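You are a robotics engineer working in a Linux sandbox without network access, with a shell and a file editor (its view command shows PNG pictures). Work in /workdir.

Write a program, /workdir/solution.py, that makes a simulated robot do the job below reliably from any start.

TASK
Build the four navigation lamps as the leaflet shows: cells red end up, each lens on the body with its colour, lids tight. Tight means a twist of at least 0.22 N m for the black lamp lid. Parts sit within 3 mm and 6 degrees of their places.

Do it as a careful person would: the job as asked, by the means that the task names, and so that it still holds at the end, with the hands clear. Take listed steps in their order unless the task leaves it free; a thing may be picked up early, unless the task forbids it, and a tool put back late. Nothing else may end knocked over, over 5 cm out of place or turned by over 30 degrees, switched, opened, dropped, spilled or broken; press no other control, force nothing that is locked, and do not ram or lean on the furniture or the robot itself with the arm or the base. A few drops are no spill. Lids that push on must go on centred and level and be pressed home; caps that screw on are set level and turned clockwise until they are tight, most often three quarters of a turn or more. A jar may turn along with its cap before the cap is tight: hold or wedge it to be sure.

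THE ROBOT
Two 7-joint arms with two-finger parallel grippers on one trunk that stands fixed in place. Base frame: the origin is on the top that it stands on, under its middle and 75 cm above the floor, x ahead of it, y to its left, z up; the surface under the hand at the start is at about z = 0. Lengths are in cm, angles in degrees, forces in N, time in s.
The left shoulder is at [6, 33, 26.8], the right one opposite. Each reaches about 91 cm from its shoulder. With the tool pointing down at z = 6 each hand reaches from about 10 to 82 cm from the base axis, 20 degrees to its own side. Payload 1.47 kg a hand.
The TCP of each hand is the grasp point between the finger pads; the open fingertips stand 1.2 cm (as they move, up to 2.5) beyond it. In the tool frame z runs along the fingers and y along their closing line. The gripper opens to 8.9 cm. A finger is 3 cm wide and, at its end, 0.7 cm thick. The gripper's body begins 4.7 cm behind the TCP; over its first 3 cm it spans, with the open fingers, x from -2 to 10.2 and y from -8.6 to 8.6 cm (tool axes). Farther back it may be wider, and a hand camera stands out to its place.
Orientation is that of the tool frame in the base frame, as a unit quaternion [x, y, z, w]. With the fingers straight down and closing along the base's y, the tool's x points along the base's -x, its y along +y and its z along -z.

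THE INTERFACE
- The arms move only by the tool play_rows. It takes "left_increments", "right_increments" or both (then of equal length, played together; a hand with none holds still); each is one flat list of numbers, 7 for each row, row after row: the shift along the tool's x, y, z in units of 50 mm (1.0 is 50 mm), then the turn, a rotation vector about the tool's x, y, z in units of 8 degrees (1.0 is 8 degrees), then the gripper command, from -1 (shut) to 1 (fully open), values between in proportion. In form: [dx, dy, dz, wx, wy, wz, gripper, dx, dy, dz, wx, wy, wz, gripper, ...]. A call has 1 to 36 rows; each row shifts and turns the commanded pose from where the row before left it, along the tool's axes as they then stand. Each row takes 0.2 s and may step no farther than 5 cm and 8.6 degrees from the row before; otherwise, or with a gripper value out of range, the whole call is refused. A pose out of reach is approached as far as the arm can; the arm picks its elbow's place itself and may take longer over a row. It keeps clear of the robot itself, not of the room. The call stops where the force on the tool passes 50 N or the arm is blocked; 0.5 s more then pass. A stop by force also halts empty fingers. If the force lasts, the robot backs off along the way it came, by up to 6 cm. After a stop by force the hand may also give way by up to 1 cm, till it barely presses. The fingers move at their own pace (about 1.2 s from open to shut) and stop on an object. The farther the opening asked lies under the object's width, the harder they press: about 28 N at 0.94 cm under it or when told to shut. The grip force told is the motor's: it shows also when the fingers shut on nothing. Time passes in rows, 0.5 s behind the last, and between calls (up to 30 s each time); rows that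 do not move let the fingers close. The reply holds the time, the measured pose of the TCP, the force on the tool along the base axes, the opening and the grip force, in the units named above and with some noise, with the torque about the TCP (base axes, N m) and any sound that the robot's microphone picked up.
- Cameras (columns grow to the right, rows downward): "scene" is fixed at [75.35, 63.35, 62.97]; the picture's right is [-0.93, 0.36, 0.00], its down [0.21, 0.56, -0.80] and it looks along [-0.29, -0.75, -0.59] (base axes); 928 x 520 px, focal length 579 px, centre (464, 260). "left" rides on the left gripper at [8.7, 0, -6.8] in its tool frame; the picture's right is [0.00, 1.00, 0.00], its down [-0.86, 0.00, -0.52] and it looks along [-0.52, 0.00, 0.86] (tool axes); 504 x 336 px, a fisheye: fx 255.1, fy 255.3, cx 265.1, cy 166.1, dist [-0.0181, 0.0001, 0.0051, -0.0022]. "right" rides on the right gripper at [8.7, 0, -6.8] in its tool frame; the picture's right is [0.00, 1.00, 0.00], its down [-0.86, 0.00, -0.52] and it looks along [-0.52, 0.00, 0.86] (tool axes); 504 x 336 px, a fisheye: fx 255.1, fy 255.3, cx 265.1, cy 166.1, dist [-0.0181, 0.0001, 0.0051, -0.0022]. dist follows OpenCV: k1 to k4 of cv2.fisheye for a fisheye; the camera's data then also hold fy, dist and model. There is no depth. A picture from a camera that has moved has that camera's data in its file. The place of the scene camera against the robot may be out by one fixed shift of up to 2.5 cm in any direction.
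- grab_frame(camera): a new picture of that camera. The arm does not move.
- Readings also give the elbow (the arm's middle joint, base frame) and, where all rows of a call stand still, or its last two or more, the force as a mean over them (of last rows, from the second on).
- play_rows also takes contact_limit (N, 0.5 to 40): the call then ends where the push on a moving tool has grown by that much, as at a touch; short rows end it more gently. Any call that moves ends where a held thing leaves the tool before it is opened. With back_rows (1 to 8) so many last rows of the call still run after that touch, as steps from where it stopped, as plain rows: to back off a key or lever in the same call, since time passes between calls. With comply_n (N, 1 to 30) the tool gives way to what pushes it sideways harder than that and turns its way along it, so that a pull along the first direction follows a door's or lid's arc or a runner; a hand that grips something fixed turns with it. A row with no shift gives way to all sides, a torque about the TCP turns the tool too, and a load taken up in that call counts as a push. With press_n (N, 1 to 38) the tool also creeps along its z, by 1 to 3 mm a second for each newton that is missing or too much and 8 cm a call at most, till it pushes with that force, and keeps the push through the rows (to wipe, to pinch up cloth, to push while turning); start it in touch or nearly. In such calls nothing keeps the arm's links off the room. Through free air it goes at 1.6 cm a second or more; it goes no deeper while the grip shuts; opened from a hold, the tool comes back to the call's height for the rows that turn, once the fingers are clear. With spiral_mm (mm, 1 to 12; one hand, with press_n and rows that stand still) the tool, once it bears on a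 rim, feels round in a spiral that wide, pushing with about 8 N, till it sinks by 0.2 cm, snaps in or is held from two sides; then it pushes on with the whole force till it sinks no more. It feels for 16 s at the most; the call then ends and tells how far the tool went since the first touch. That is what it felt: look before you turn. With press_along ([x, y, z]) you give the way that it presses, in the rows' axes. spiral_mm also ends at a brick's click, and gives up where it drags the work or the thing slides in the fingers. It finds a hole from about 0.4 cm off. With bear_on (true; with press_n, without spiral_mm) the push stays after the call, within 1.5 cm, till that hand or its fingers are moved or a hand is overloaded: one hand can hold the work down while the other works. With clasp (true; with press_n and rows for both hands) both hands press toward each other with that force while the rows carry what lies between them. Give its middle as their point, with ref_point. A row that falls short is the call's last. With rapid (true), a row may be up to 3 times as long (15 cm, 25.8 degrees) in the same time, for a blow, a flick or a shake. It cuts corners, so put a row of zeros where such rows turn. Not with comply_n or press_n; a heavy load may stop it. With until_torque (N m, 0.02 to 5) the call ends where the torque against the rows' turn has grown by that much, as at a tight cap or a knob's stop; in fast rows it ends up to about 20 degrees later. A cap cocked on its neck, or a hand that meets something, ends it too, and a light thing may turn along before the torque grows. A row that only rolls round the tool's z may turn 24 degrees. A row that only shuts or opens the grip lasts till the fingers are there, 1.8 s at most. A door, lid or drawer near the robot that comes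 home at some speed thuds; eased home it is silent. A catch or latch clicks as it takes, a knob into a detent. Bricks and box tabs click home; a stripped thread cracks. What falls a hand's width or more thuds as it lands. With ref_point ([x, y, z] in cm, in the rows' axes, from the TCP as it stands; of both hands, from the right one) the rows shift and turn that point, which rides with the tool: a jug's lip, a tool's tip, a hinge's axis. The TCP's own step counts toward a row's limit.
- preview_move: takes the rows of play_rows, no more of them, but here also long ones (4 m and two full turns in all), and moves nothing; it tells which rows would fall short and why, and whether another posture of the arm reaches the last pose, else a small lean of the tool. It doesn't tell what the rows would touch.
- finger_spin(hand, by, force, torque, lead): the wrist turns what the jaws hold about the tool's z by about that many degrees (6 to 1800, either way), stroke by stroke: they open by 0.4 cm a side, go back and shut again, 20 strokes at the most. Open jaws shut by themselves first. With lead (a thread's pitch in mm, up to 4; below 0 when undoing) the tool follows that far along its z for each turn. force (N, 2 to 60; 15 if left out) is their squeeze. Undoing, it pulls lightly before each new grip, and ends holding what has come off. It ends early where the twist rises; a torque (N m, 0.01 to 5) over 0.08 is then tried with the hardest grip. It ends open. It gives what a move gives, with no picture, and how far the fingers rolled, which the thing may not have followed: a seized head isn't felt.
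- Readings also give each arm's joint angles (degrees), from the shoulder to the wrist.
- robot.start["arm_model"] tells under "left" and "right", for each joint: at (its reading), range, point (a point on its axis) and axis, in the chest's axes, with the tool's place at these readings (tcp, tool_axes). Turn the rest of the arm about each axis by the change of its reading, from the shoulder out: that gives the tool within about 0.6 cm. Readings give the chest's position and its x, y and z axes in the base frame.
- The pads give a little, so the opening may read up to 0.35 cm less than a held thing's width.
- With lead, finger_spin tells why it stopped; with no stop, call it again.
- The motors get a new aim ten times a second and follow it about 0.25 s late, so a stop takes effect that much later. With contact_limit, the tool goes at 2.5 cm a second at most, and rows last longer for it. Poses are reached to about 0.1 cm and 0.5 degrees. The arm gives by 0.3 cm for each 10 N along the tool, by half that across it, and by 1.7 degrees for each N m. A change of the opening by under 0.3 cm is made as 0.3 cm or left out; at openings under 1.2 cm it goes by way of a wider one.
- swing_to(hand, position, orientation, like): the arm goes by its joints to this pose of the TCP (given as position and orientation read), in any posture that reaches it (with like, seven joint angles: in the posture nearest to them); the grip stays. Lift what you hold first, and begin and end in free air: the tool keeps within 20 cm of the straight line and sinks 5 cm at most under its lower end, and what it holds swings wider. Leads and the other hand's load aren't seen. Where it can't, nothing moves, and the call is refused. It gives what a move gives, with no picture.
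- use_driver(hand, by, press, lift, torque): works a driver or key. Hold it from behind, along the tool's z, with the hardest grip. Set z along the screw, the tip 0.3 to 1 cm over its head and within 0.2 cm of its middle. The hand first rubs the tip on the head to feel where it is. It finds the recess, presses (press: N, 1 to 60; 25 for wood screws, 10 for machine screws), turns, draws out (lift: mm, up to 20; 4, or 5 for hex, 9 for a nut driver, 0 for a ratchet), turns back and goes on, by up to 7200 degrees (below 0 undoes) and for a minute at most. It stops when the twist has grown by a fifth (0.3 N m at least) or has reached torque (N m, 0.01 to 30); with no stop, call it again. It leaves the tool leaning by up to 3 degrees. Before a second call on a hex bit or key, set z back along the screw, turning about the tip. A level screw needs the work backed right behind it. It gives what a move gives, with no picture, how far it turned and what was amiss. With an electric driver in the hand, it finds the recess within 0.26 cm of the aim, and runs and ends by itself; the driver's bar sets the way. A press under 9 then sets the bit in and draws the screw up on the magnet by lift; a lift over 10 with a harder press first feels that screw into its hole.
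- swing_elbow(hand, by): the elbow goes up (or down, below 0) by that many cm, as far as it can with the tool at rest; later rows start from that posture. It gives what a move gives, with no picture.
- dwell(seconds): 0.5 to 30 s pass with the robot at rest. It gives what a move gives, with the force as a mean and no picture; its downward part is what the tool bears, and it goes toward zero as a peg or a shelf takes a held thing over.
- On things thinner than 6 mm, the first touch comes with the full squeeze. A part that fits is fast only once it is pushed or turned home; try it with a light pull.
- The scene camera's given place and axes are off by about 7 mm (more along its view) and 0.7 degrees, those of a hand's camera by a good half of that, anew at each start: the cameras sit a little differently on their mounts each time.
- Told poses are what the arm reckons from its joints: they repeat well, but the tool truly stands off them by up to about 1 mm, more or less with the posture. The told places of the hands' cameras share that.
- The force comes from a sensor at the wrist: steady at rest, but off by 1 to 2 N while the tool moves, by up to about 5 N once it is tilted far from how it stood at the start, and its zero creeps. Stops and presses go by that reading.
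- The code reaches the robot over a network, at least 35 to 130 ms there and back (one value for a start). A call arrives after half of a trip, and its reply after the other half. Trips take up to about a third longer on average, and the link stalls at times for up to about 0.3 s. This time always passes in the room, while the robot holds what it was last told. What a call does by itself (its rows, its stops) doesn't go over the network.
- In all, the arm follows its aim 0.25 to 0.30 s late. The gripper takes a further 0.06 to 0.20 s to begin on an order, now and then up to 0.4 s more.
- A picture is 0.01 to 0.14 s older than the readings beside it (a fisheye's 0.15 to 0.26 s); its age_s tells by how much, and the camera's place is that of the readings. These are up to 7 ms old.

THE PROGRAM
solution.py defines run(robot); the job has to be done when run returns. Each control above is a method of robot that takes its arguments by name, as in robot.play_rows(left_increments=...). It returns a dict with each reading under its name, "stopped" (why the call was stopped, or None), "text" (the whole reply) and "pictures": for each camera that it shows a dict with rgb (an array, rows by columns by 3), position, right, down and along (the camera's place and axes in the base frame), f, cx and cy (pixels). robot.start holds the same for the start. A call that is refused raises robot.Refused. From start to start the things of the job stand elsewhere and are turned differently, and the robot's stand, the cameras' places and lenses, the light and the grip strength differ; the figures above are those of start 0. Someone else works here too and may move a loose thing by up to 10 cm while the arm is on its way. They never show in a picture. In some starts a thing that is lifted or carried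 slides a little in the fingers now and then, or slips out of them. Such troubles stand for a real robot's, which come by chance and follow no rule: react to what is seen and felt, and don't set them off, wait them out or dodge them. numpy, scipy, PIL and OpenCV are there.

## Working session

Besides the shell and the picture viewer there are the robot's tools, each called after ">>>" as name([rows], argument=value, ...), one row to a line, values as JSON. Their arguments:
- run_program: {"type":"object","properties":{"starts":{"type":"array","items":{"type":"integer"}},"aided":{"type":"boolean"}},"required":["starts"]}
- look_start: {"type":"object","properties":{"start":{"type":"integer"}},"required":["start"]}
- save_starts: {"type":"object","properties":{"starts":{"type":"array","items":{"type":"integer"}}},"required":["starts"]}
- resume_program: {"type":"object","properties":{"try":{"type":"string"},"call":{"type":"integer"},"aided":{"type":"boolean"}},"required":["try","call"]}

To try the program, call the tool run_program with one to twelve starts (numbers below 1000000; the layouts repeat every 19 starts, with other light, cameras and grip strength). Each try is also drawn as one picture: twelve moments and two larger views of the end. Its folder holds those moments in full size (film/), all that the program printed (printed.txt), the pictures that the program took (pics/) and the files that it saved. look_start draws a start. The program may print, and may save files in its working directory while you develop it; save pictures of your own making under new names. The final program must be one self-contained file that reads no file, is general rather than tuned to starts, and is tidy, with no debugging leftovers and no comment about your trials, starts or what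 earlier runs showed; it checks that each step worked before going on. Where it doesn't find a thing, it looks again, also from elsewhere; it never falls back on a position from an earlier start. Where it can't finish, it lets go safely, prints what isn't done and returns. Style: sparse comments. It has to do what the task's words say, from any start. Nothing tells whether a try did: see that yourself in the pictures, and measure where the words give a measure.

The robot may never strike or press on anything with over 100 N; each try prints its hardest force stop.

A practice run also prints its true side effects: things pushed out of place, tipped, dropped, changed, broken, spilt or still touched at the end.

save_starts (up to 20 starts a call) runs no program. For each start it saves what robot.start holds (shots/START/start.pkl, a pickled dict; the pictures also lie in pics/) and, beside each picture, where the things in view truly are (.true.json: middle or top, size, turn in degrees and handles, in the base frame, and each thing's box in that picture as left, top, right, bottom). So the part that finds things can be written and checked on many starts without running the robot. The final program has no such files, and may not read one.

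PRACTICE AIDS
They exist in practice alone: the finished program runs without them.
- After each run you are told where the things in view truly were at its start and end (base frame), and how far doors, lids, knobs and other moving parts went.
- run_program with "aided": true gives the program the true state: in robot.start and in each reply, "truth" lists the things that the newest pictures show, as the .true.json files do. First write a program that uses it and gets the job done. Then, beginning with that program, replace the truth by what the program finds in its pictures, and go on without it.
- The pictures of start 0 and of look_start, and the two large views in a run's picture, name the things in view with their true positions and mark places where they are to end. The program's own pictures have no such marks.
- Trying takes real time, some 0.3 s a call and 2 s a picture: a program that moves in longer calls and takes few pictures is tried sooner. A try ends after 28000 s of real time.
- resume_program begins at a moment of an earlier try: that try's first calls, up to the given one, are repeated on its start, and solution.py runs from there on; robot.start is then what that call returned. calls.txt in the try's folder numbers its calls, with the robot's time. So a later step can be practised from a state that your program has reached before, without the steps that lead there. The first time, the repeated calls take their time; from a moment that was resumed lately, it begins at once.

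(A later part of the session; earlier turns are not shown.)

```bash
cd /workdir && cat src/b_vision.py
```

```text
# ---------------------------------------------------------------- pictures

class Camera:
    """What is learnt about one hand camera: the error of its mount and its colour cast."""

    def __init__(self):
        self.shift, self.twist, self.gains = np.zeros(3), np.eye(3), np.ones(3, np.float32)


class Shot:
    """One fisheye picture, with the pose and opening of the hand that took it."""

    def __init__(self, picture, camera, pose, opening):
        self.camera, self.pose, self.boxes = camera, pose, finger_boxes(opening)
        self.raw = np.asarray(picture["rgb"], np.float32)
        self.told = np.array(picture["position"], float)
        u, _, vt = np.linalg.svd(np.column_stack([picture["right"], picture["down"], picture["along"]]))
        self.told_axes = u @ vt
        self.focal = np.array([picture["f"], picture["fy"]])
        self.middle = np.array([picture["cx"], picture["cy"]])
        self.dist = np.r_[np.asarray(picture["dist"], float)[::-1], 1.0]
        self.maps = self.gains = self.load = None

    @property
    def eye(self):
        return self.told + self.told_axes @ self.camera.shift

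    @property
    def axes(self):
        return self.told_axes @ self.camera.twist

    def project(self, points):
        q = (points - self.eye) @ self.axes
        r = np.hypot(q[..., 0], q[..., 1]) + 1e-12
        t = np.minimum(np.arctan2(r, q[..., 2]), 1.5)
        return q[..., :2] * (t * np.polyval(self.dist, t * t) / r)[..., None] * self.focal + self.middle

    def ray(self, pixels):
        m = (np.asarray(pixels, float) - self.middle) / self.focal
        d = np.linalg.norm(m, axis=-1, keepdims=True) + 1e-12
        t = d
        for _ in range(4):
            t = d / np.polyval(self.dist, t * t)
        return np.concatenate([m / d * np.sin(t), np.cos(t)], -1) @ self.axes.T

    def on_level(self, pixel, z):
        d = self.ray(pixel)
        return self.eye + d * (z - self.eye[2]) / min(d[2], -1e-3)

    def sees(self, points, solids=(), margin=0.1):
        uv = self.project(points)
        rows, cols = self.raw.shape[:2]
        ok = (uv[:, 0] > 4) & (uv[:, 0] < cols - 5) & (uv[:, 1] > 4) & (uv[:, 1] < rows - 20)
        ok &= np.linalg.norm((uv - self.middle) / self.focal, axis=1) < 0.98
        rest = np.flatnonzero(ok & (uv[:, 1] > 0.55 * rows))
        if len(rest):
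            start = (points[rest] - self.pose[0]) @ self.pose[1]
            way = (self.eye - self.pose[0]) @ self.pose[1] - start + 1e-9
            t = (self.boxes[:, :, None] + np.array([-1, 1])[:, None, None] * (0.1, -0.03, 0.1) - start) / way
            ok[rest] = ~(np.maximum(t.min(1).max(-1), 0.02) < t.max(1).min(-1)).any(0)
        for solid in solids:
            if ok.any():
                ok &= ~solid.hides(points, self.eye, margin)
        return ok

    def sample(self, name, uv):
        flat = uv.reshape(-1, uv.shape[-2], 2).astype(np.float32)
        image = self.map(name)
        out = cv2.remap(image, flat, None, cv2.INTER_LINEAR, borderMode=cv2.BORDER_REPLICATE)
        return out.reshape(uv.shape[:-1] + image.shape[2:])

    def map(self, name):
        if self.gains is not self.camera.gains:
            self.gains = self.camera.gains
            self.maps = colour_maps(np.minimum(self.raw * self.gains, 255 * self.gains.min()))
        return self.maps[name]

    def plan_view(self, names, grid):
        """Maps sampled at a grid of points, NaN where these are out of view."""
        seen = self.sees(grid.reshape(-1, 3), [self.load] if self.load else ()).reshape(grid.shape[:2])
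        uv = self.project(grid)
        return [np.where(seen, self.sample(name, uv), np.nan) for name in names]


def colour_maps(rgb):
    """The picture, and for each colour of the scene how well each pixel matches it (0 to 1)."""
    soft = cv2.GaussianBlur(rgb, (0, 0), 0.7)
    r, g, b = (soft[..., i] + 8 for i in range(3))
    warm, cool = np.log(r / g), np.log(b / g)
    table = 1 - ramp(np.hypot(warm + 0.23, cool - 0.08), 0.08, 0.14)
    value = soft.max(2)
    level = value / (np.percentile(value[table > 0.5], 65) if table.sum() > 500 else 130.0)
    grey = 1 - ramp(np.hypot(warm - 0.03, cool + 0.06), 0.10, 0.18)
    red = ramp(warm, 0.4, 0.7) * ramp(cool + warm * 0.5, -0.4, -0.1)
    blue = ramp(cool, 0.16, 0.34) * (1 - ramp(warm, 0.3, 0.6))
    maps = dict(
        rgb=rgb, value=rgb.max(2), pale=rgb.min(2), red=red, blue=blue, table=table * ramp(level, 0.2, 0.35),
        green=ramp(-warm, 0.1, 0.4) * ramp(-cool, 0.06, 0.22),
        yellow=ramp(-cool - 0.7 * warm, 0.45, 0.75) * ramp(warm, -0.1, 0.1),
        white=grey * ramp(level, 0.5, 0.8),
        black=np.maximum(grey * (1 - ramp(level, 0.75, 1.0)), 1 - ramp(level, 0.26, 0.4)),
        wood=(1 - ramp(np.hypot(warm - 0.2, (cool + 0.4) * 0.6), 0.09, 0.15)) * ramp(level, 0.35, 0.5),
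        led=ramp(-cool, 0.12, 0.35) * ramp(level, 0.5, 0.7) * (1 - ramp(warm, 0.3, 0.5)),
        cell=np.maximum(np.maximum(red, blue), ramp(warm + 2 * np.minimum(cool, 0.1), 0.12, 0.3) * ramp(warm, 0.03, 0.12)))
    return {name: np.ascontiguousarray(m, np.float32) for name, m in maps.items()}


# ---------------------------------------------------------------- outline fitting

def rim(centre, axis, radius, count):
    """Points, tangents and outward directions of a circle."""
    out = radials(axis, count)
    return np.stack([centre + radius * out, np.cross(axis, out), out])


def flanks(solid, eye, count):
    """The same for the two straight sides of a cylinder's silhouette."""
    d = eye - solid.centre
    d = d - (d @ solid.axis) * solid.axis
    reach = np.linalg.norm(d)
    if reach < 1.3 * solid.radius:
        return np.zeros((3, 0, 3))
    c, side = solid.radius / reach, np.cross(solid.axis, d / reach)
    out = np.repeat([c * d / reach + s * np.sqrt(1 - c * c) * side for s in (-1, 1)], count, axis=0)
    along = np.tile(np.linspace(-0.4, 0.4, count), 2)[:, None] * solid.height * solid.axis
    return np.stack([solid.centre + along + solid.radius * out, np.broadcast_to(solid.axis, out.shape), out])


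def facing(line, eye):
    return (line[2] * unit(eye - line[0])).sum(1)


def silhouette(solid, eye, count=28):
    lines = [flanks(solid, eye, int(np.clip(solid.height / solid.radius * count / 7, 2, count / 2)))]
    for end, sign in ((solid.top, 1), (solid.foot, -1)):
        line = rim(end, solid.axis, solid.radius, count)
        lines.append(line[:, (facing(line, eye) > 0) != (sign * solid.axis @ (eye - end) > 0)])
    return np.concatenate(lines, 1)


def outline(part, eye):
    """The silhouette of a part and the edges that show within it."""
    count = 24 if part.kind == "cell" else 48
    lines = [silhouette(part, eye, count)]
    sign = 1 if part.axis @ (eye - part.centre) > 0 else -1
    end = part.top if sign > 0 else part.foot
    if sign * part.axis @ unit(eye - end) > 0.25:
        line = rim(end, part.axis, part.radius, count)
        if part.kind in ("ring", "lens"):
            lines.append(line[:, facing(line, eye) > 0])
        if sign > 0 or part.kind != "cell":
            lines += [rim(end + sign * rise * part.axis, part.axis, r, count if r > 1 else 12) for r, rise in part.shape.marks]
    if part.kind == "cell":
        line = rim(part.foot + CELL_RED_FROM * part.axis, part.axis, part.radius, count)
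        lines.append(line[:, facing(line, eye) > 0.2])
    return np.concatenate(lines, 1)


def normals(shot, line):
    """Pixels of an outline, their outward normals, and how far each moves outward per cm of shift."""
    uv = shot.project(line[0])
    slope = (shot.project(line[0][None] + 0.01 * np.eye(3)[:, None]) - uv) / 0.01
    t = np.einsum("knc,nk->nc", slope, line[1])
    n = unit(np.column_stack([t[:, 1], -t[:, 0]]))
    gain = np.einsum("knc,nc->nk", slope, n)
    flip = np.where((gain * line[2]).sum(1) < 0, -1, 1)[:, None]
    return uv, n * flip, gain * flip


def find_edges(shot, line, name, sign, reach, least):
    """Searches across an outline for edges; gives the points, gains, offsets (px) and which were found."""
    if not line.shape[1]:
        return line[0], line[0], np.zeros(0), np.zeros(0, bool)
    uv, n, gain = normals(shot, line)
    steps = np.arange(-reach - 2.5, reach + 2.51, 0.5)
    profile = shot.sample(name, uv[:, None] + steps[:, None] * n[:, None])
    slope = 2 * gaussian_filter1d(profile, 1.4, axis=1, order=1, mode="nearest")
    slope = np.linalg.norm(slope, axis=2) if slope.ndim == 3 else slope * sign
    peak = (slope[:, 1:-1] >= slope[:, :-2]) & (slope[:, 1:-1] > slope[:, 2:]) & (np.abs(steps[1:-1]) <= reach)
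    worth = np.where(peak, slope[:, 1:-1], 0) / (1 + (steps[1:-1] / reach) ** 2)
    i, k = np.arange(len(uv)), 1 + worth.argmax(1)
    a, b, c = slope[i, k - 1], slope[i, k], slope[i, k + 1]
    offset = steps[k] + 0.25 * np.clip((a - c) / np.minimum(a - 2 * b + c, -1e-6), -1, 1)
    return line[0], gain, offset, peak[i, k - 1] & (b > least)


def robust_step(rows, offsets, scale, prior, pull):
    """Least squares with outliers weighted down; prior holds the inverse spread of each unknown."""
    step = np.zeros(rows.shape[1])
    for spread in (4 * scale, 2 * scale, scale, scale):
        w = 1 / (1 + ((offsets - rows @ step) / spread) ** 2) / max(1.0, 2 * scale) ** 2
        step = np.linalg.solve(rows.T @ (rows * w[:, None]) + np.diag(prior ** 2),
                               rows.T @ (w * offsets) + prior ** 2 * pull)
    return step


def solids_for(shot, solids, part):
    """Those solids that may hide the part in this picture."""
    way = unit(part.centre - shot.eye)
    near = []
    for solid in list(solids) + ([shot.load] if shot.load else []):
        d = solid.centre - shot.eye
        if np.linalg.norm(d - (d @ way) * way) < np.hypot(solid.radius, solid.height / 2) + 3.6:
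            near.append(solid)
    return near


def visible(part, shot, line, solids):
    seen = shot.sees(line[0], solids)
    if part.kind == "cell" and abs(part.axis[2]) > 0.8:
        seen &= line[0, :, 2] > HOLDER_TOP + 0.2
    return seen


def paint(part):
    return {"cell": "cell", "lid": "black"}.get(part.kind, part.colour)


def fit_part(part, shots, solids, coarse=(), fine=(2.0, 1.5, 1.5), shift=1.0, tilt=20.0, frame=np.eye(3)):
    """Refines a pose on the part's colour (coarse reaches, px), then on all its edges (fine reaches).

    shift and tilt tell how far off the given pose may be, along and about the axes of the frame.
    Gives the part and the share of its edges that agree.
    """
    start, prior = part, 1 / np.r_[np.ones(3) * shift, np.ones(3) * np.radians(tilt)]
    near = [solids_for(shot, solids, part) for shot in shots]
    found = 0.0
    for stage, reach in enumerate(tuple(coarse) + tuple(fine)):
        rows, offsets, total = [np.zeros((0, 6))], [np.zeros(0)], 0
        for shot, hiding in zip(shots, near):
            rough = stage < len(coarse)
            line = silhouette(part, shot.eye) if rough else outline(part, shot.eye)
            line = line[:, visible(part, shot, line, hiding)]
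            points, gain, offset, ok = find_edges(shot, line, *((paint(part), -1, reach, 0.06) if rough else
                                                                ("rgb", 0, reach, 4.0)))
            rows.append(np.hstack([gain @ frame, np.cross(points - part.centre, gain) @ frame])[ok])
            offsets.append(offset[ok])
            total += len(ok)
        rows, offsets = np.concatenate(rows), np.concatenate(offsets)
        if len(offsets) < 8:
            return part, 0.0
        pull = np.r_[(start.centre - part.centre) @ frame, np.cross(part.axis, start.axis) @ frame]
        step = robust_step(rows, offsets, max(0.35, reach / 4), prior, pull)
        part = part.moved(part.centre + frame @ step[:3], part.axis + np.cross(frame @ step[3:], part.axis))
        found = np.sum(np.abs(offsets - rows @ step) < 0.7) / total
    return part, float(found)


def locate(guess, shots, solids):
    """The pose that fits best near a rough guess, and the share of its edges that agree."""
    flat = guess.kind in ("ring", "lid")
    rough = fit_part(guess, shots, solids, (9, 6, 4, 3), (), 2.0, 0.5 if flat else 30.0)[0]
    fits = [fit_part(rough, shots, solids, fine=(3.0, 2.0, 1.5))]
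    if flat and 0.25 < fits[0][1] < 0.8:
        fits += [fit_part(rough.moved(rough.centre, rough.axis + 0.33 * way), shots, solids, fine=(3.0, 2.0, 1.5))
                 for way in radials(rough.axis, 5)]
    return max(fits, key=lambda fit: fit[1])


def contrast(part, shot, solids):
    """How much more the part's colour shows just inside its silhouette than outside; None if hidden."""
    line = silhouette(part, shot.eye, 16)
    seen = visible(part, shot, line, solids)
    if seen.mean() < 0.4:
        return None
    uv, n, _ = normals(shot, line[:, seen])
    depth = np.clip(0.26 * shot.focal[0] / np.linalg.norm(part.centre - shot.eye), 1.8, 5.0)
    inside, outside = shot.sample(paint(part), np.stack([uv - depth * n, uv + depth * n]))
    score = float(np.mean(inside - 0.6 * outside))
    view = unit(shot.eye - part.centre)
    if part.kind == "cell":
        near = unit(np.cross(part.axis, np.cross(view, part.axis))) * part.radius
        spots = shot.project(part.foot + near + np.outer([2.2, 2.9, 4.1, 4.5], part.axis))[None]
        ends = (shot.sample("blue", spots) - shot.sample("red", spots))[0] * (1, 1, -1, -1)
        score += 0.5 * (float(np.mean(ends if abs(part.axis @ view) < 0.95 else
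                                      ends[2:] if part.axis @ view > 0 else ends[:2])) - 0.8)
    elif part.kind == "ring" and abs(part.axis @ view) > 0.5:
        face = part.top if part.axis @ view > 0 else part.foot
        leds = ramp(shot.sample("led", shot.project(rim(face, part.axis, 1.25, 40)[0])[None]).mean(), 0.05, 0.3)
        score += 0.4 * (leds - 0.6) * np.sign(part.axis @ view)
    return score


def likeness(part, shots, solids):
    """The mean contrast over the pictures that show the part, and their number."""
    scores = [s for s in (contrast(part, shot, solids_for(shot, solids, part)) for shot in shots) if s is not None]
    return (float(np.mean(scores)) if scores else 0.0), len(scores)


# ---------------------------------------------------------------- the rack

class Rack:
    """The plate with the four lamp bodies, and the parts that sit in them."""
    SPOTS = np.array([[-6.0, -5.0, 0], [-6.0, 5.0, 0], [6.0, -5.0, 0], [6.0, 5.0, 0]])
    WELL, TOP, POST = 1.18, 5.6, 11.0

    def __init__(self):
        self.origin, self.yaw = np.zeros(3), 0.0
        self.colours = [None] * 4
        self.filled = {}

    def spot(self, lamp, side=0):
        return self.origin + turn(UP, self.yaw) @ (self.SPOTS[lamp] + (side * self.WELL, 0, 0))

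    def corners(self, margin=0.0):
        return self.origin + (np.sign(self.SPOTS) * np.add((11.5, 10.2, 0), margin)) @ turn(UP, self.yaw).T

    def seated(self, seat, colour=None):
        kind, lamp, side = seat
        shape = SHAPES[kind]
        return Part.make(kind, colour or self.filled[seat], self.spot(lamp, side) + (shape.seat + shape.height / 2) * UP)

    def solids(self, skip=None):
        out = []
        for lamp in range(4):
            spot = self.spot(lamp)
            out.append(column(spot, 2.55, spot[2] + 1.7, spot[2] + 5.2))
            out.append(column(spot, 2.15, spot[2] + 5.2, spot[2] + self.TOP))
            out.append(column(spot, 0.25, spot[2] + self.TOP, spot[2] + self.POST))
        return out + [self.seated(seat) for seat in self.filled if seat != skip]

    def outline(self, shot):
        """Visible edges of the bodies, each with its outward direction toward the brighter side."""
        eye, solids, lines = shot.eye, self.solids(), []
        for lamp in range(4):
            spot = self.spot(lamp)
            foot = rim(spot + 1.17 * UP, UP, 2.97, 36)
            shoulder = rim(spot + 5.12 * UP, UP, 2.57, 36)
            low, high = rim(spot + 2.9 * UP, UP, 2.6, 30), rim(spot + 3.52 * UP, UP, 2.57, 30)
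            low[2] *= -1
            own = [foot[:, facing(foot, eye) > 0], shoulder[:, facing(shoulder, eye) < -0.05],
                   flanks(column(spot, 2.57, spot[2] + 3.7, spot[2] + 5.1), eye, 4),
                   low[:, facing(low, eye) < -0.35], high[:, facing(high, eye) > 0.35]]
            own += [rim(self.spot(lamp, side) + self.TOP * UP, UP, 0.725, 20) for side in (-1, 1)
                    if ("cell", lamp, side) not in self.filled]
            line = np.concatenate(own, 1)
            body = solids[3 * lamp:3 * lamp + 2]
            others = solids[:3 * lamp] + solids[3 * lamp + 2:] + ([shot.load] if shot.load else [])
            seen = shot.sees(line[0], solids_for(shot, others, body[0]), 0.08)
            lines.append(line[:, seen & ~body[0].hides(line[0], eye, -0.05) & ~body[1].hides(line[0], eye, -0.05)])
        return np.concatenate(lines, 1)

    def fit(self, shots, reaches=(4, 2.5, 1.5, 1.5), calibrate=False):
        """Fits its place, and on request the camera's mount; gives the share of edges that agree."""
        camera, loose = shots[0].camera, 1.0 if calibrate else 1e4
        prior = np.r_[0.3, 0.3, 1.0 if calibrate else 8.0, 3.0, np.full(3, 2.0 * loose), np.full(3, 80.0 * loose)]
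        found = 0.0
        for reach in reaches:
            rows, offsets, total = [], [], 0
            for shot in shots:
                points, gain, offset, ok = find_edges(shot, self.outline(shot), "value", 1, reach, 2.5)
                rows.append(np.column_stack([gain, np.cross(points - self.origin, gain)[:, 2], -gain @ shot.told_axes,
                                             -np.cross(points - shot.eye, gain) @ shot.told_axes])[ok])
                offsets.append(offset[ok])
                total += len(ok)
            rows, offsets = np.concatenate(rows), np.concatenate(offsets)
            if len(offsets) < 30:
                return 0.0
            pull = np.r_[0, 0, -self.origin[2], 0, -camera.shift, -Rotation.from_matrix(camera.twist).as_rotvec()]
            step = robust_step(rows, offsets, max(0.3, reach / 5), prior, pull * np.r_[[1] * 4, [calibrate] * 6])
            self.origin, self.yaw = self.origin + step[:3], self.yaw + np.degrees(step[3])
            if calibrate:
                camera.shift = camera.shift + step[4:7]
                camera.twist = Rotation.from_rotvec(step[7:]).as_matrix() @ camera.twist
            found = np.sum(np.abs(offsets - rows @ step) < 0.7) / total
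        return float(found)

    def search(self, shots, known=False):
        """Looks for a pale plate with four dark feet in a plan view; gives how well the best place matches."""
        grid = GRID[::2, ::2] + 1.2 * UP
        views = np.array([shot.plan_view(["pale"], grid)[0] for shot in shots])
        seen = ~np.isnan(views).all(0)
        pale = np.nan_to_num(views).max(0)
        pale = np.where(seen, pale, np.median(pale[seen])).astype(np.float32)
        x, y = np.meshgrid(*[np.arange(-34, 35) * 0.5] * 2, indexing="ij")
        best = (-1.0, None, None)
        for yaw in range(0, 180, 3):
            c, s, _ = heading(yaw)
            u, v = np.abs(c * x + s * y), np.abs(c * y - s * x)
            plate = (u < 11.3) & (v < 10.0)
            model = np.where(np.hypot(u - 6, v - 5) < 2.9, -2.0, np.where(plate, 1.0, -0.3))
            used = (u < 12.8) & (v < 11.5)
            model = ((model - model[used].mean()) * used).astype(np.float32)
            match = cv2.filter2D(pale, -1, model)
            mean = cv2.filter2D(pale, -1, (used / used.sum()).astype(np.float32))
            power = cv2.filter2D(pale * pale, -1, used.astype(np.float32)) - used.sum() * mean ** 2
            match /= np.sqrt((np.maximum(power, 0) + used.sum() * 200.0) * (model ** 2).sum())
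            i, j = np.unravel_index(match.argmax(), match.shape)
            if match[i, j] > best[0]:
                best = (float(match[i, j]), grid[i, j] * (1, 1, 0), yaw)
        self.origin = best[1]
        self.yaw = self.yaw + (best[2] - self.yaw + 90) % 180 - 90 if known else float(best[2])
        return best[0]

    def balance(self, shots):
        """Sets the camera's colour gains so that the plate is grey."""
        spots = np.array([(x, y, PLATE_TOP) for x in np.linspace(-10, 10, 15) for y in np.linspace(-8, 8, 13)
                          if np.hypot(abs(x) - 6, abs(y) - 5) > 3.8]) @ turn(UP, self.yaw).T + self.origin
        pixels = []
        for shot in shots:
            uv = np.round(shot.project(spots[shot.sees(spots, self.solids(), 0.6)])).astype(int)
            pixels.append(shot.raw[uv[:, 1], uv[:, 0]] + 1)
        pixels = np.concatenate(pixels)
        shots[0].camera.gains = np.median(pixels[:, 1:2] / pixels, axis=0).astype(np.float32)

    def read_colours(self, shots):
        votes = np.zeros((4, 4))
        for lamp, shot in itertools.product(range(4), shots):
            band = rim(self.spot(lamp) + 3.2 * UP, UP, 2.6, 40)
            points = band[0][(facing(band, shot.eye) > 0.35) & shot.sees(band[0], self.solids(), 0.0)]
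            if len(points):
                votes[lamp] += [shot.sample(c, shot.project(points)[None]).sum() for c in COLOURS]
        votes /= votes.sum(1, keepdims=True) + 1e-6
        order = max(itertools.permutations(range(4)), key=lambda p: votes[range(4), p].sum())
        self.colours = [COLOURS[i] for i in order]
```

```bash
cd /workdir && cat src/b_world.py
```

```text
# ---------------------------------------------------------------- the bench

def cells_of(points):
    index = np.round((points[..., :2] - GRID[0, 0, :2]) / STEP).astype(int)
    return np.clip(index[..., 0], 0, GRID.shape[0] - 1), np.clip(index[..., 1], 0, GRID.shape[1] - 1)


def disc(radius, step=STEP):
    span = np.arange(-int(radius / step), int(radius / step) + 1) * step
    return (np.hypot(span[:, None], span) <= radius + 1e-6).astype(np.uint8)


def filled(points):
    """The grid cells within the convex hull of the points."""
    mask = np.zeros(GRID.shape[:2], np.uint8)
    cv2.fillConvexPoly(mask, cv2.convexHull(np.stack(cells_of(points)[::-1], -1).astype(np.int32)), 1)
    return mask > 0


def patches(mask, width, area):
    """The connected patches of a mask that are that wide and that large, largest first."""
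    mask = cv2.morphologyEx(mask.astype(np.uint8), cv2.MORPH_OPEN, np.ones((int(width / STEP) | 1,) * 2, np.uint8))
    _, labels, stats, _ = cv2.connectedComponentsWithStats(mask)
    return [labels == i + 1 for i in np.argsort(-stats[1:, 4]) if stats[i + 1, 4] * STEP ** 2 > area]


def blobs(shots, name, z, radius, region, hollow=0.0, sign=1):
    """Places at about that height where a disc or ring of a colour stands out, best first."""
    grid = GRID[::2, ::2] + z * UP
    views = np.array([shot.plan_view([name], grid)[0] for shot in shots])
    mean = np.nansum(views, 0) / np.maximum((~np.isnan(views)).sum(0), 1)
    span = np.arange(-9, 10) * 2 * STEP
    r = np.hypot(span[:, None], span)
    inside = (r >= hollow) & (r <= radius + 0.05)
    outside = (r > radius + 0.3) & (r < radius + 1.5) | (r < hollow - 0.9)
    kernel = sign * (inside / inside.sum() - 0.9 * outside / outside.sum())
    match = cv2.filter2D(mean.astype(np.float32), -1, kernel) * region[::2, ::2]
    best = (match == maximum_filter(match, 5)) & (match > 0.08)
    return grid[best][np.argsort(-match[best])], np.sort(match[best])[::-1]


def overlap(a, b):
    return b.distance(np.array([a.foot, a.centre, a.top])).min() < min(a.radius, a.height / 2) - 0.3


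class Bench:
    """The table with its boards and leaflet, the rack and the loose parts."""

    def __init__(self, bases):
        self.bases, self.rack, self.parts, self.bumps = bases, Rack(), [], []
        self.table = self.free = np.ones(GRID.shape[:2], bool)
        self.ground = np.zeros(GRID.shape[:2], np.float32)

    def solids(self, skip=None):
        return self.rack.solids() + [part for part in self.parts if part is not skip]

    def showing(self, shots, part):
        """The pictures with a free view of the part's middle, nearest first."""
        solids, free = self.solids(part), []
        for shot in shots:
            sight = part.centre + np.outer(np.linspace(0.1, 1, 40), shot.eye - part.centre)
            if (shot.sees(part.centre[None], solids_for(shot, solids, part))[0]
                    and np.all(self.ground[cells_of(sight)] < np.maximum(sight[:, 2], 3))):
                free.append(shot)
        return sorted(free, key=lambda shot: np.linalg.norm(shot.eye - part.centre))

    def map_ground(self, shots):
        coarse = GRID[::2, ::2]
        views = np.array([shot.plan_view(["table"], coarse) + shot.plan_view(["table", "wood"], coarse + BOARD_TOP * UP)
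                          for shot in shots])
        blue, beside, wood = (cv2.resize(m, GRID.shape[1::-1]) for m in np.nansum(views, 0).astype(np.float32))
        self.table = filled(GRID[np.any(patches(blue > 0.8, 1.5, 60), 0)])
        self.ground[:] = 0
        for board in patches(self.table & (wood > 0.6 + 3 * beside), 1.0, 120):
            self.ground[filled(cv2.boxPoints(cv2.minAreaRect(GRID[board][:, :2].astype(np.float32))))] = BOARD_TOP
        hidden = self.table & (blue < 0.5) & (self.ground == 0) & ~filled(self.rack.corners(1.5))
        for stand in patches(hidden & (GRID[..., 0] < self.rack.origin[0]), 7.0, 100):
            front = np.where(stand, GRID[..., 0], 0).max(0)
            self.ground = np.maximum(self.ground, np.clip(LEAFLET_SLOPE * (front - GRID[..., 0]), 0, LEAFLET_TOP),
                                     dtype=np.float32)
        self.free = self.table & (self.ground <= BOARD_TOP)
        for base in self.bases:
            self.free &= np.linalg.norm(GRID[..., :2] - base[:2], axis=-1) > 10

    def map_holder(self, shots):
        """Raises the ground round the holes of the cell holder, full or empty."""
        cells = [part.centre for part in self.parts if part.kind == "cell" and part.foot[2] > 0.5 < part.axis[2]]
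        spots, match = blobs(shots, "value", HOLDER_TOP, 0.7, self.free & (self.ground > 0), sign=-1)
        holes = [spot for spot, dark in zip(spots, match) if dark > 25 and all(s.distance(spot) > 1 for s in self.solids())]
        spots = np.array(cells + holes).reshape(-1, 3) * (1, 1, 0)
        steps = np.linalg.norm(spots[:, None] - spots, axis=2)
        spots = spots[(np.abs(steps - HOLDER_PITCH) < 0.45).sum(1) >= 2]
        if len(spots):
            centre, size, tilt = cv2.minAreaRect(spots[:, :2].astype(np.float32))
            self.ground[filled(cv2.boxPoints((centre, np.add(size, 2 * HOLDER_RIM), tilt)))] = HOLDER_TOP

    def guesses(self, shots, sample, odd, region):
        """For each promising place, the poses that a part may have there."""
        name, radius, half = paint(sample), sample.radius, sample.height / 2
        lying = [heading(h) for h in range(0, 180 if sample.kind == "lens" else 360, 30)]
        if sample.kind == "cell":
            looks = [("red", 4.9, 0, 1.8, [UP])]
            if odd:
                looks = [("red", 1.3, 0, 1.8, lying), ("red", 3.2, 0, 1.8, lying), ("blue", 4.2, 0, -1.4, [-UP])]
        elif sample.kind == "lens":
            looks = [(name, 3.4, 0, 0, lying)] if odd else [(name, 5.1, 1.9, half, [UP])]
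        else:
            looks = [(name, 1.4, 0, 0.3, [UP])]
            if odd:
                looks = [(name, 1.4, 0, 0.3, [-UP]), (name, 3.3, 0, 0.3, [UP, -UP]), (name, radius + 0.6, 0, 0, lying)]
        for name, z, hollow, offset, axes in looks:
            spots = blobs(shots, name, z, radius, self.free & region, hollow)[0]
            clear = np.min([solid.distance(spots) for solid in self.solids()], 0) > 0.1
            yield [[sample.moved(spot - offset * axis, axis) for axis in axes] for spot in spots[clear]]

    def spot_parts(self, shots, kind, colour, count, odd=False, region=True):
        """Adds up to that many parts that the pictures show standing, or on request lying or upside down."""
        solids, found = self.solids(), []
        for places in self.guesses(shots, Part.make(kind, colour, (0, 0, 0)), odd, region):
            for poses in places[:count + 6]:
                near = self.showing(shots, poses[0])[:6]
                guess = max(poses, key=lambda g: likeness(g, near[:3], solids)[0])
                part, agree = locate(guess, near, solids)
                score, views = likeness(part, near, solids)
                if views >= 2 and -0.5 < part.centre[2] - part.drop < HOLDER_TOP + 0.6:
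                    found.append((score + agree, part))
        added = []
        for score, part in sorted(found, key=lambda f: -f[0]):
            if score > 1.15 and len(added) < count and not any(overlap(part, other) for other in solids + added):
                added.append(part)
        self.parts += added
        return added

    def wanted(self):
        """Kind, colour and number of the parts that are neither in a lamp nor known to lie about."""
        known = [(p.kind, p.colour) for p in self.parts] + [(seat[0], c) for seat, c in self.rack.filled.items()]
        return [(kind, colour, count - known.count((kind, colour))) for kind, colour, count in STOCK
                if count > known.count((kind, colour))]

    def spot_wanted(self, shots, region=True):
        for odd in (False, True):
            for kind, colour, count in self.wanted():
                self.spot_parts(shots, kind, colour, count, odd, region)

    def forget_gone(self, shots):
        """Drops the parts that the pictures show not to be where they were; gives them."""
        gone = []
        for part in self.parts:
            near = [s for s in self.showing(shots, part) if np.linalg.norm(s.eye - part.centre) < 34]
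            score, views = likeness(part, near, self.solids(part))
            if views and score < 0.3:
                gone.append(part)
        self.parts = [part for part in self.parts if part not in gone]
        return gone


class Relief:
    """The heights of all that stands on the bench, each widened by several margins."""
    MARGINS = (0.25, 0.6, 1.2)

    def __init__(self, bench, solids):
        tops = np.zeros_like(bench.ground)
        shapes = [bench.rack.corners() + PLATE_TOP * UP] + [solid.rims() for solid in solids + bench.bumps]
        for points in sorted(shapes, key=lambda p: p[:, 2].max()):
            tops[filled(points)] = points[:, 2].max()
        self.height = np.maximum(bench.ground, tops)
        self.layers = np.stack([cv2.dilate(self.height, disc(margin)) for margin in self.MARGINS], -1)

    def depth(self, pose, points):
        """For each margin, how deep the lowest of these points of the tool lies in the relief."""
        points = pose.at + points @ pose.axes.T
        return (self.layers[cells_of(points)] - points[:, 2:]).max(0)

    def crowding(self, pose, opening):
        return float(np.clip(self.depth(pose, hand_points(round(opening, 1))), 0, (0.8, 1.0, 1.0)) @ (40, 3, 1))
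```

```bash
cd /workdir && cat src/c_arm.py src/d_plan.py
```

```text
# ---------------------------------------------------------------- the arms

Pose = namedtuple("Pose", "at axes")
DOWN = np.diag([-1.0, 1.0, -1.0])
WIDE = 8.9
WRIST_BACK, WRIST_SIDE = 24.7, 7.6
HOPELESS = 100.0


def pointing_down(at, yaw, pitch=0.0):
    """At yaw 180 the camera is on the far side; a positive pitch leans the fingers toward it."""
    return Pose(np.array(at, float), turn(UP, yaw) @ DOWN @ turn((0, 1, 0), pitch))


def shifted(pose, by):
    return Pose(pose.at + by, pose.axes)


def at_height(pose, z):
    return shifted(pose, (z - pose.at[2]) * UP)


def wrapped(degrees):
    return (degrees + 180) % 360 - 180


def swing_and_yaw(axes):
    swing = tipping(-UP, axes[:, 2])
    flat = swing.T @ axes @ DOWN
    return cv2.Rodrigues(swing)[0].ravel(), np.degrees(np.arctan2(flat[1, 0], flat[0, 0]))


class Arm:
    def __init__(self, robot, side):
        self.robot, self.side, self.sign = robot, side, 1 if side == "left" else -1
        self.shoulder = np.add(robot.start["arm_model"][side]["point"][1], robot.start["chest position"])
        self.camera, self.opening, self.held, self.aim = Camera(), WIDE, None, None
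        self.read(robot.start)

    def read(self, reply, aim=None):
        """Takes the readings; the commanded pose is kept as long as the arm is seen to be there."""
        side = self.side
        self.pose = Pose(np.array(reply[side + "_position"], float),
                         Rotation.from_quat(reply[side + "_orientation"]).as_matrix())
        self.width, self.force = reply[side + "_gripper_width"], np.array(reply[side + "_contact_force"])
        self.torque, self.joints = np.array(reply[side + "_wrist_torque"]), reply[side + "_joint angles"]
        self.stopped, self.reply = reply["stopped"], reply
        there = (aim is not None and not self.stopped and np.linalg.norm(aim.at - self.pose.at) < 0.3
                 and np.trace(aim.axes.T @ self.pose.axes) > 2.9988)
        self.aim = aim if there else self.pose
        return there

    def azimuth(self, pose):
        d = pose.at - WRIST_BACK * pose.axes[:, 2] - self.shoulder
        return np.degrees(np.arctan2(d[1], d[0]))

    def bearing(self, pose):
        """How far the wrist is rolled from the middle of its range, anticlockwise from above."""
        return wrapped(swing_and_yaw(pose.axes)[1] - self.azimuth(pose) - 180)

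    def facing(self, at, bearing=0.0, pitch=0.0):
        return pointing_down(at, self.azimuth(Pose(np.array(at, float), DOWN)) + 180 + bearing, pitch)

    def stretch(self, pose):
        """A cost that grows as the wrist gets too near to the shoulder or too far from it."""
        along = pose.axes[:, 2]
        d = pose.at - WRIST_BACK * along - self.shoulder
        reach = np.linalg.norm(d - WRIST_SIDE * unit(d - (d @ along) * along))
        return max(reach - 60, 0) + max(20 - reach, 0) + HOPELESS * (not 13.5 < reach < 64.0)

    def strain(self, pose):
        roll = abs(self.bearing(pose))
        return self.stretch(pose) + roll / 200 + max(roll - 115, 0) / 10 + HOPELESS * (roll > 160)

    def raise_elbow(self):
        out = np.subtract(self.reply[self.side + "_elbow"], self.shoulder)
        if abs(out @ heading(self.azimuth(self.pose) + 90)) > 0.4 * out[2] + 1:
            try:
                self.read(self.robot.swing_elbow(hand=self.side, by=20), self.aim)
            except self.robot.Refused:
                pass

    def path(self, goals, step=4.8, roll=8.2):
        """Poses in steps along straight lines through the goals, rolling within the wrist's range."""
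        poses = [self.aim]
        bearing = self.sign * self.joints[6]
        bearing += wrapped(self.bearing(self.aim) - bearing)
        for goal in goals:
            start = poses[-1]
            (swing, yaw), end = swing_and_yaw(start.axes), swing_and_yaw(goal.axes)[0]
            spin = self.bearing(goal) - bearing + wrapped(self.azimuth(goal) - self.azimuth(start))
            bearing = self.bearing(goal)
            turning = np.hypot(1.1 * abs(spin), np.degrees(np.linalg.norm(end - swing)))
            turning += 0.5 * abs(spin) * min(np.linalg.norm(np.cross(swing, end)), 1.0)
            count = int(max(np.linalg.norm(goal.at - start.at) / step, turning / roll)) + 1
            for t in np.arange(1, count + 1) / count:
                axes = cv2.Rodrigues(swing + t * (end - swing))[0] @ turn(UP, yaw + t * spin) @ DOWN
                poses.append(Pose(start.at + t * (goal.at - start.at), axes))
        return poses

    def row(self, shift=(0, 0, 0), spin=(0, 0, 0)):
        grip = np.clip(self.opening / 4.46 - 1, -1, 1)
        return [float(v) for v in (*np.divide(shift, 5), *np.divide(spin, 8), grip)]

    def rows(self, poses):
        return [self.row((b.at - a.at) @ a.axes, np.degrees(Rotation.from_matrix(a.axes.T @ b.axes).as_rotvec()))
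                for a, b in zip(poses, poses[1:])]

    def play(self, rows, aim=None, **options):
        return self.read(self.robot.play_rows(**{self.side + "_increments": sum(rows, [])}, **options), aim)

    def go(self, *goals, step=4.8, rest=0, **options):
        """Moves through the goals; tells whether it got there."""
        poses = self.path(goals, step)
        poses += poses[-1:] * rest
        for i in range(0, len(poses) - 1, 36):
            there = self.play(self.rows(poses[i:i + 37]), poses[i:i + 37][-1], **options)
            if self.stopped:
                break
        return there

    def reaches(self, *goals):
        rows = self.rows(self.path(goals, 25.0, 40.0))
        try:
            return "every row is in reach" in self.robot.preview_move(**{self.side + "_increments": sum(rows, [])})
        except self.robot.Refused:
            return False

    def grip(self, opening):
        self.opening = opening
        self.play([self.row()], self.aim)

    def look(self):
        shot = Shot(self.robot.grab_frame(camera=self.side)["pictures"][self.side], self.camera, self.pose, self.width)
        shot.load = self.held and self.held.to_world(self.pose)
        return shot


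# ---------------------------------------------------------------- planning

Grasp = namedtuple("Grasp", "arm part pose opening")
CRUISE = 12.6
DETOUR = 12.0
MOST_LEAN = {"cell": 7.0, "ring": 26.0, "lens": 26.0, "lid": 3.5}


def cheapest_first(options, extra):
    """Yields (cost, option) in order; extra gives the share of the cost that is slow to reckon."""
    heap = [(cost, i, False, option) for i, (cost, option) in enumerate(options) if cost < HOPELESS]
    heapq.heapify(heap)
    while heap:
        cost, i, whole, option = heapq.heappop(heap)
        if not whole:
            heapq.heappush(heap, (cost + extra(option), i, True, option))
        elif cost < HOPELESS:
            yield cost, option


def frame_of(part):
    """The direction from which a part is taken, the point to pinch, and the room below that point."""
    shape = part.shape
    if abs(part.axis[2]) > 0.75:
        top = part.axis * np.sign(part.axis[2])
        return top, part.centre + top * (shape.height - shape.bite) / 2, shape.height - shape.bite / 2 - 0.24
    top = unit(UP - part.axis[2] * part.axis)
    return top, part.centre + part.axis * max(shape.height / 2 - 1.2, 0), shape.radius - 0.2


def grasp_pose(part, yaw, pitch):
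    top, pinch, room = frame_of(part)
    if abs(part.axis[2]) <= 0.75:
        along = np.degrees(np.arctan2(part.axis[1], part.axis[0]))
        yaw = along + 180 * round((yaw - along) / 180)
    axes = tipping(UP, top) @ pointing_down(pinch, yaw, pitch).axes
    cos, sin, _ = heading(abs(pitch))
    bite = part.shape.bite / 2
    aside = 0.0 if room - 1.5 * sin > bite * cos else np.clip(pitch / 25, -1, 1)
    bite = min(bite, (room - (1.5 - abs(aside)) * sin) / cos)
    return Pose(pinch - axes @ (-aside, 0, fingertip(2 * part.radius) - bite), axes)


def lean_of(held):
    """The pitch of the tool at which the held part is upright."""
    return float(np.degrees(np.arctan2(held.axis[0], -held.axis[2])))


def resting_pitch(held):
    """The pitch at which to set the held part down, and whether it is upright then."""
    lean = lean_of(held)
    return (lean, True) if -42 < lean < 63 else (lean - 90 * np.sign(lean), False)


def holding(held, foot, yaw):
    """The pose of the hand that has the held part upright, or else on its side, above this point."""
    pitch, upright = resting_pitch(held)
    axes = pointing_down(foot, yaw, pitch).axes
    axis = axes @ held.axis
    axes = tipping(axis, UP if upright else axis * (1, 1, 0)) @ axes
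    return Pose(foot + (held.height / 2 if upright else held.radius) * UP - axes @ held.centre, axes)


def cruising(pose, held=None):
    """The pose raised till the fingers and their load clear the posts."""
    low = -2.5 * pose.axes[2, 2] + 1.5 * abs(pose.axes[2, 0]) + 3.0 * abs(pose.axes[2, 1])
    if held:
        load = held.to_world(Pose(np.zeros(3), pose.axes))
        low = max(low, load.drop - load.centre[2])
    return at_height(pose, max(CRUISE + low, pose.at[2]))


def seat_point(rack, seat):
    return rack.spot(*seat[1:]) + SHAPES[seat[0]].seat * UP


def fits_directly(held):
    centred = held.kind != "lid" or abs(held.centre[0]) < 0.5
    return centred and abs(lean_of(held)) < MOST_LEAN[held.kind]


def grasps(bench, arms, parts, seat, relief=None):
    """Ways to take one of the parts with a view to that seat, cheapest first."""
    options, reliefs = [], {}
    for part in parts:
        upright, lying = part.axis[2] > 0.75, abs(part.axis[2]) <= 0.75
        along = np.degrees(np.arctan2(part.axis[1], part.axis[0]))
        for pitch in (0, 12, -12, 24, -24) if upright else (0, -35, 52, 60):
            for yaw in (along, along + 180) if lying else range(0, 360, 30 if pitch else 15):
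                pose = grasp_pose(part, yaw, pitch)
                held = part.to_tool(pose)
                rest, stands = resting_pitch(held)
                if not -42 < rest < 63:
                    continue
                cost = abs(pitch) / 8 * upright + 6 * abs(pose.axes[2, 1])
                for arm in arms:
                    onward = DETOUR * (1 if stands else 2.5)
                    if fits_directly(held):
                        there = arm.azimuth(Pose(seat_point(bench.rack, seat), DOWN)) + (180 if pitch >= 0 else 0)
                        onward = min(onward, arm.stretch(cruising(holding(held, seat_point(bench.rack, seat), there), held)))
                    reach = max(arm.stretch(cruising(pose, held)) - arm.stretch(pose), 0)
                    if onward + reach + arm.stretch(pose) < HOPELESS:
                        total = cost + onward + reach + arm.strain(pose) + 1.5 * (arm is not arms[0])
                        options += [(total + 2 * (gap < 1), Grasp(arm, part, pose, 2 * part.radius + gap)) for gap in (1.8, 0.9)]

    def crowding(grasp):
        if grasp.part not in reliefs:
            reliefs[grasp.part] = relief or Relief(bench, bench.solids(grasp.part))
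        return reliefs[grasp.part].crowding(grasp.pose, grasp.opening)

    return cheapest_first(options, crowding)


def seatings(bench, arm, seat):
    """Yaws at which the arm may put its load into that seat, best first."""
    rack, held, foot = bench.rack, arm.held, seat_point(bench.rack, seat)
    if not fits_directly(held):
        return iter(())
    relief = Relief(bench, [s for s in bench.solids() if np.linalg.norm((s.centre - rack.spot(seat[1]))[:2]) > 2])
    now, options = arm.bearing(arm.aim), []
    for yaw in (rack.yaw, rack.yaw + 180) if held.kind == "cell" else range(0, 360, 15):
        pose = cruising(holding(held, foot, yaw), held)
        if held.kind == "lid":
            options.append((arm.stretch(pose) + abs(arm.bearing(pose) - 130) / 30 + HOPELESS * (arm.bearing(pose) > 145), yaw))
        else:
            options.append((arm.strain(pose) + abs(arm.bearing(pose) - now) / 200, yaw))
    return (yaw for cost, yaw in cheapest_first(options, lambda y: relief.crowding(holding(held, foot, y), 2 * held.radius + 1.4))
            if cost < 2 * DETOUR)


def resting_places(bench, arm, arms, seat):
    """Poses in which to set the load down on a free, level spot, so as to take it better from there."""
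    held, relief = arm.held, Relief(bench, bench.solids())
    size = max(held.radius, 0 if resting_pitch(held)[1] else held.height / 2)
    ground = bench.ground
    level = cv2.dilate(relief.height, disc(size + 1.5)) - cv2.erode(ground, disc(size + 1.5)) < 0.05
    roomy = cv2.dilate(relief.height, disc(size + 3.5)) < PLATE_TOP + 0.3
    inland = cv2.erode(bench.free.astype(np.uint8), disc(size + 4.0), borderValue=0) > 0
    spots = (GRID + ground[..., None] * UP)[::8, ::8][(level & roomy & inland)[::8, ::8]]
    target = seat_point(bench.rack, seat)
    taker = min(arms, key=lambda a: a.stretch(cruising(Pose(target, DOWN))))
    if arm.stretch(Pose(target * (1, 1, 0) + 19 * UP, DOWN)) < 4:
        taker = arm

    def awkwardness(spot):
        hand = Pose(spot + 12 * UP, DOWN)
        return arm.stretch(hand) + taker.stretch(hand) + (np.linalg.norm(spot - arm.aim.at) + np.linalg.norm(spot - target)) / 20

    options = []
    for spot in sorted(spots, key=awkwardness)[:60]:
        for yaw in range(0, 360, 30):
            pose = holding(held, spot, yaw)
            options.append((awkwardness(spot) + arm.strain(pose) + arm.stretch(cruising(pose, held)), pose))

    def onward(pose):
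        part = held.to_world(pose)
        cost = relief.crowding(pose, 2 * held.radius + 1.4)
        if part.axis[2] < 0.75 and cost < DETOUR:
            cost += next(grasps(bench, [arm], [part], seat, relief), (HOPELESS,))[0] - DETOUR
        return cost

    return (pose for _, pose in cheapest_first(options, onward))
```

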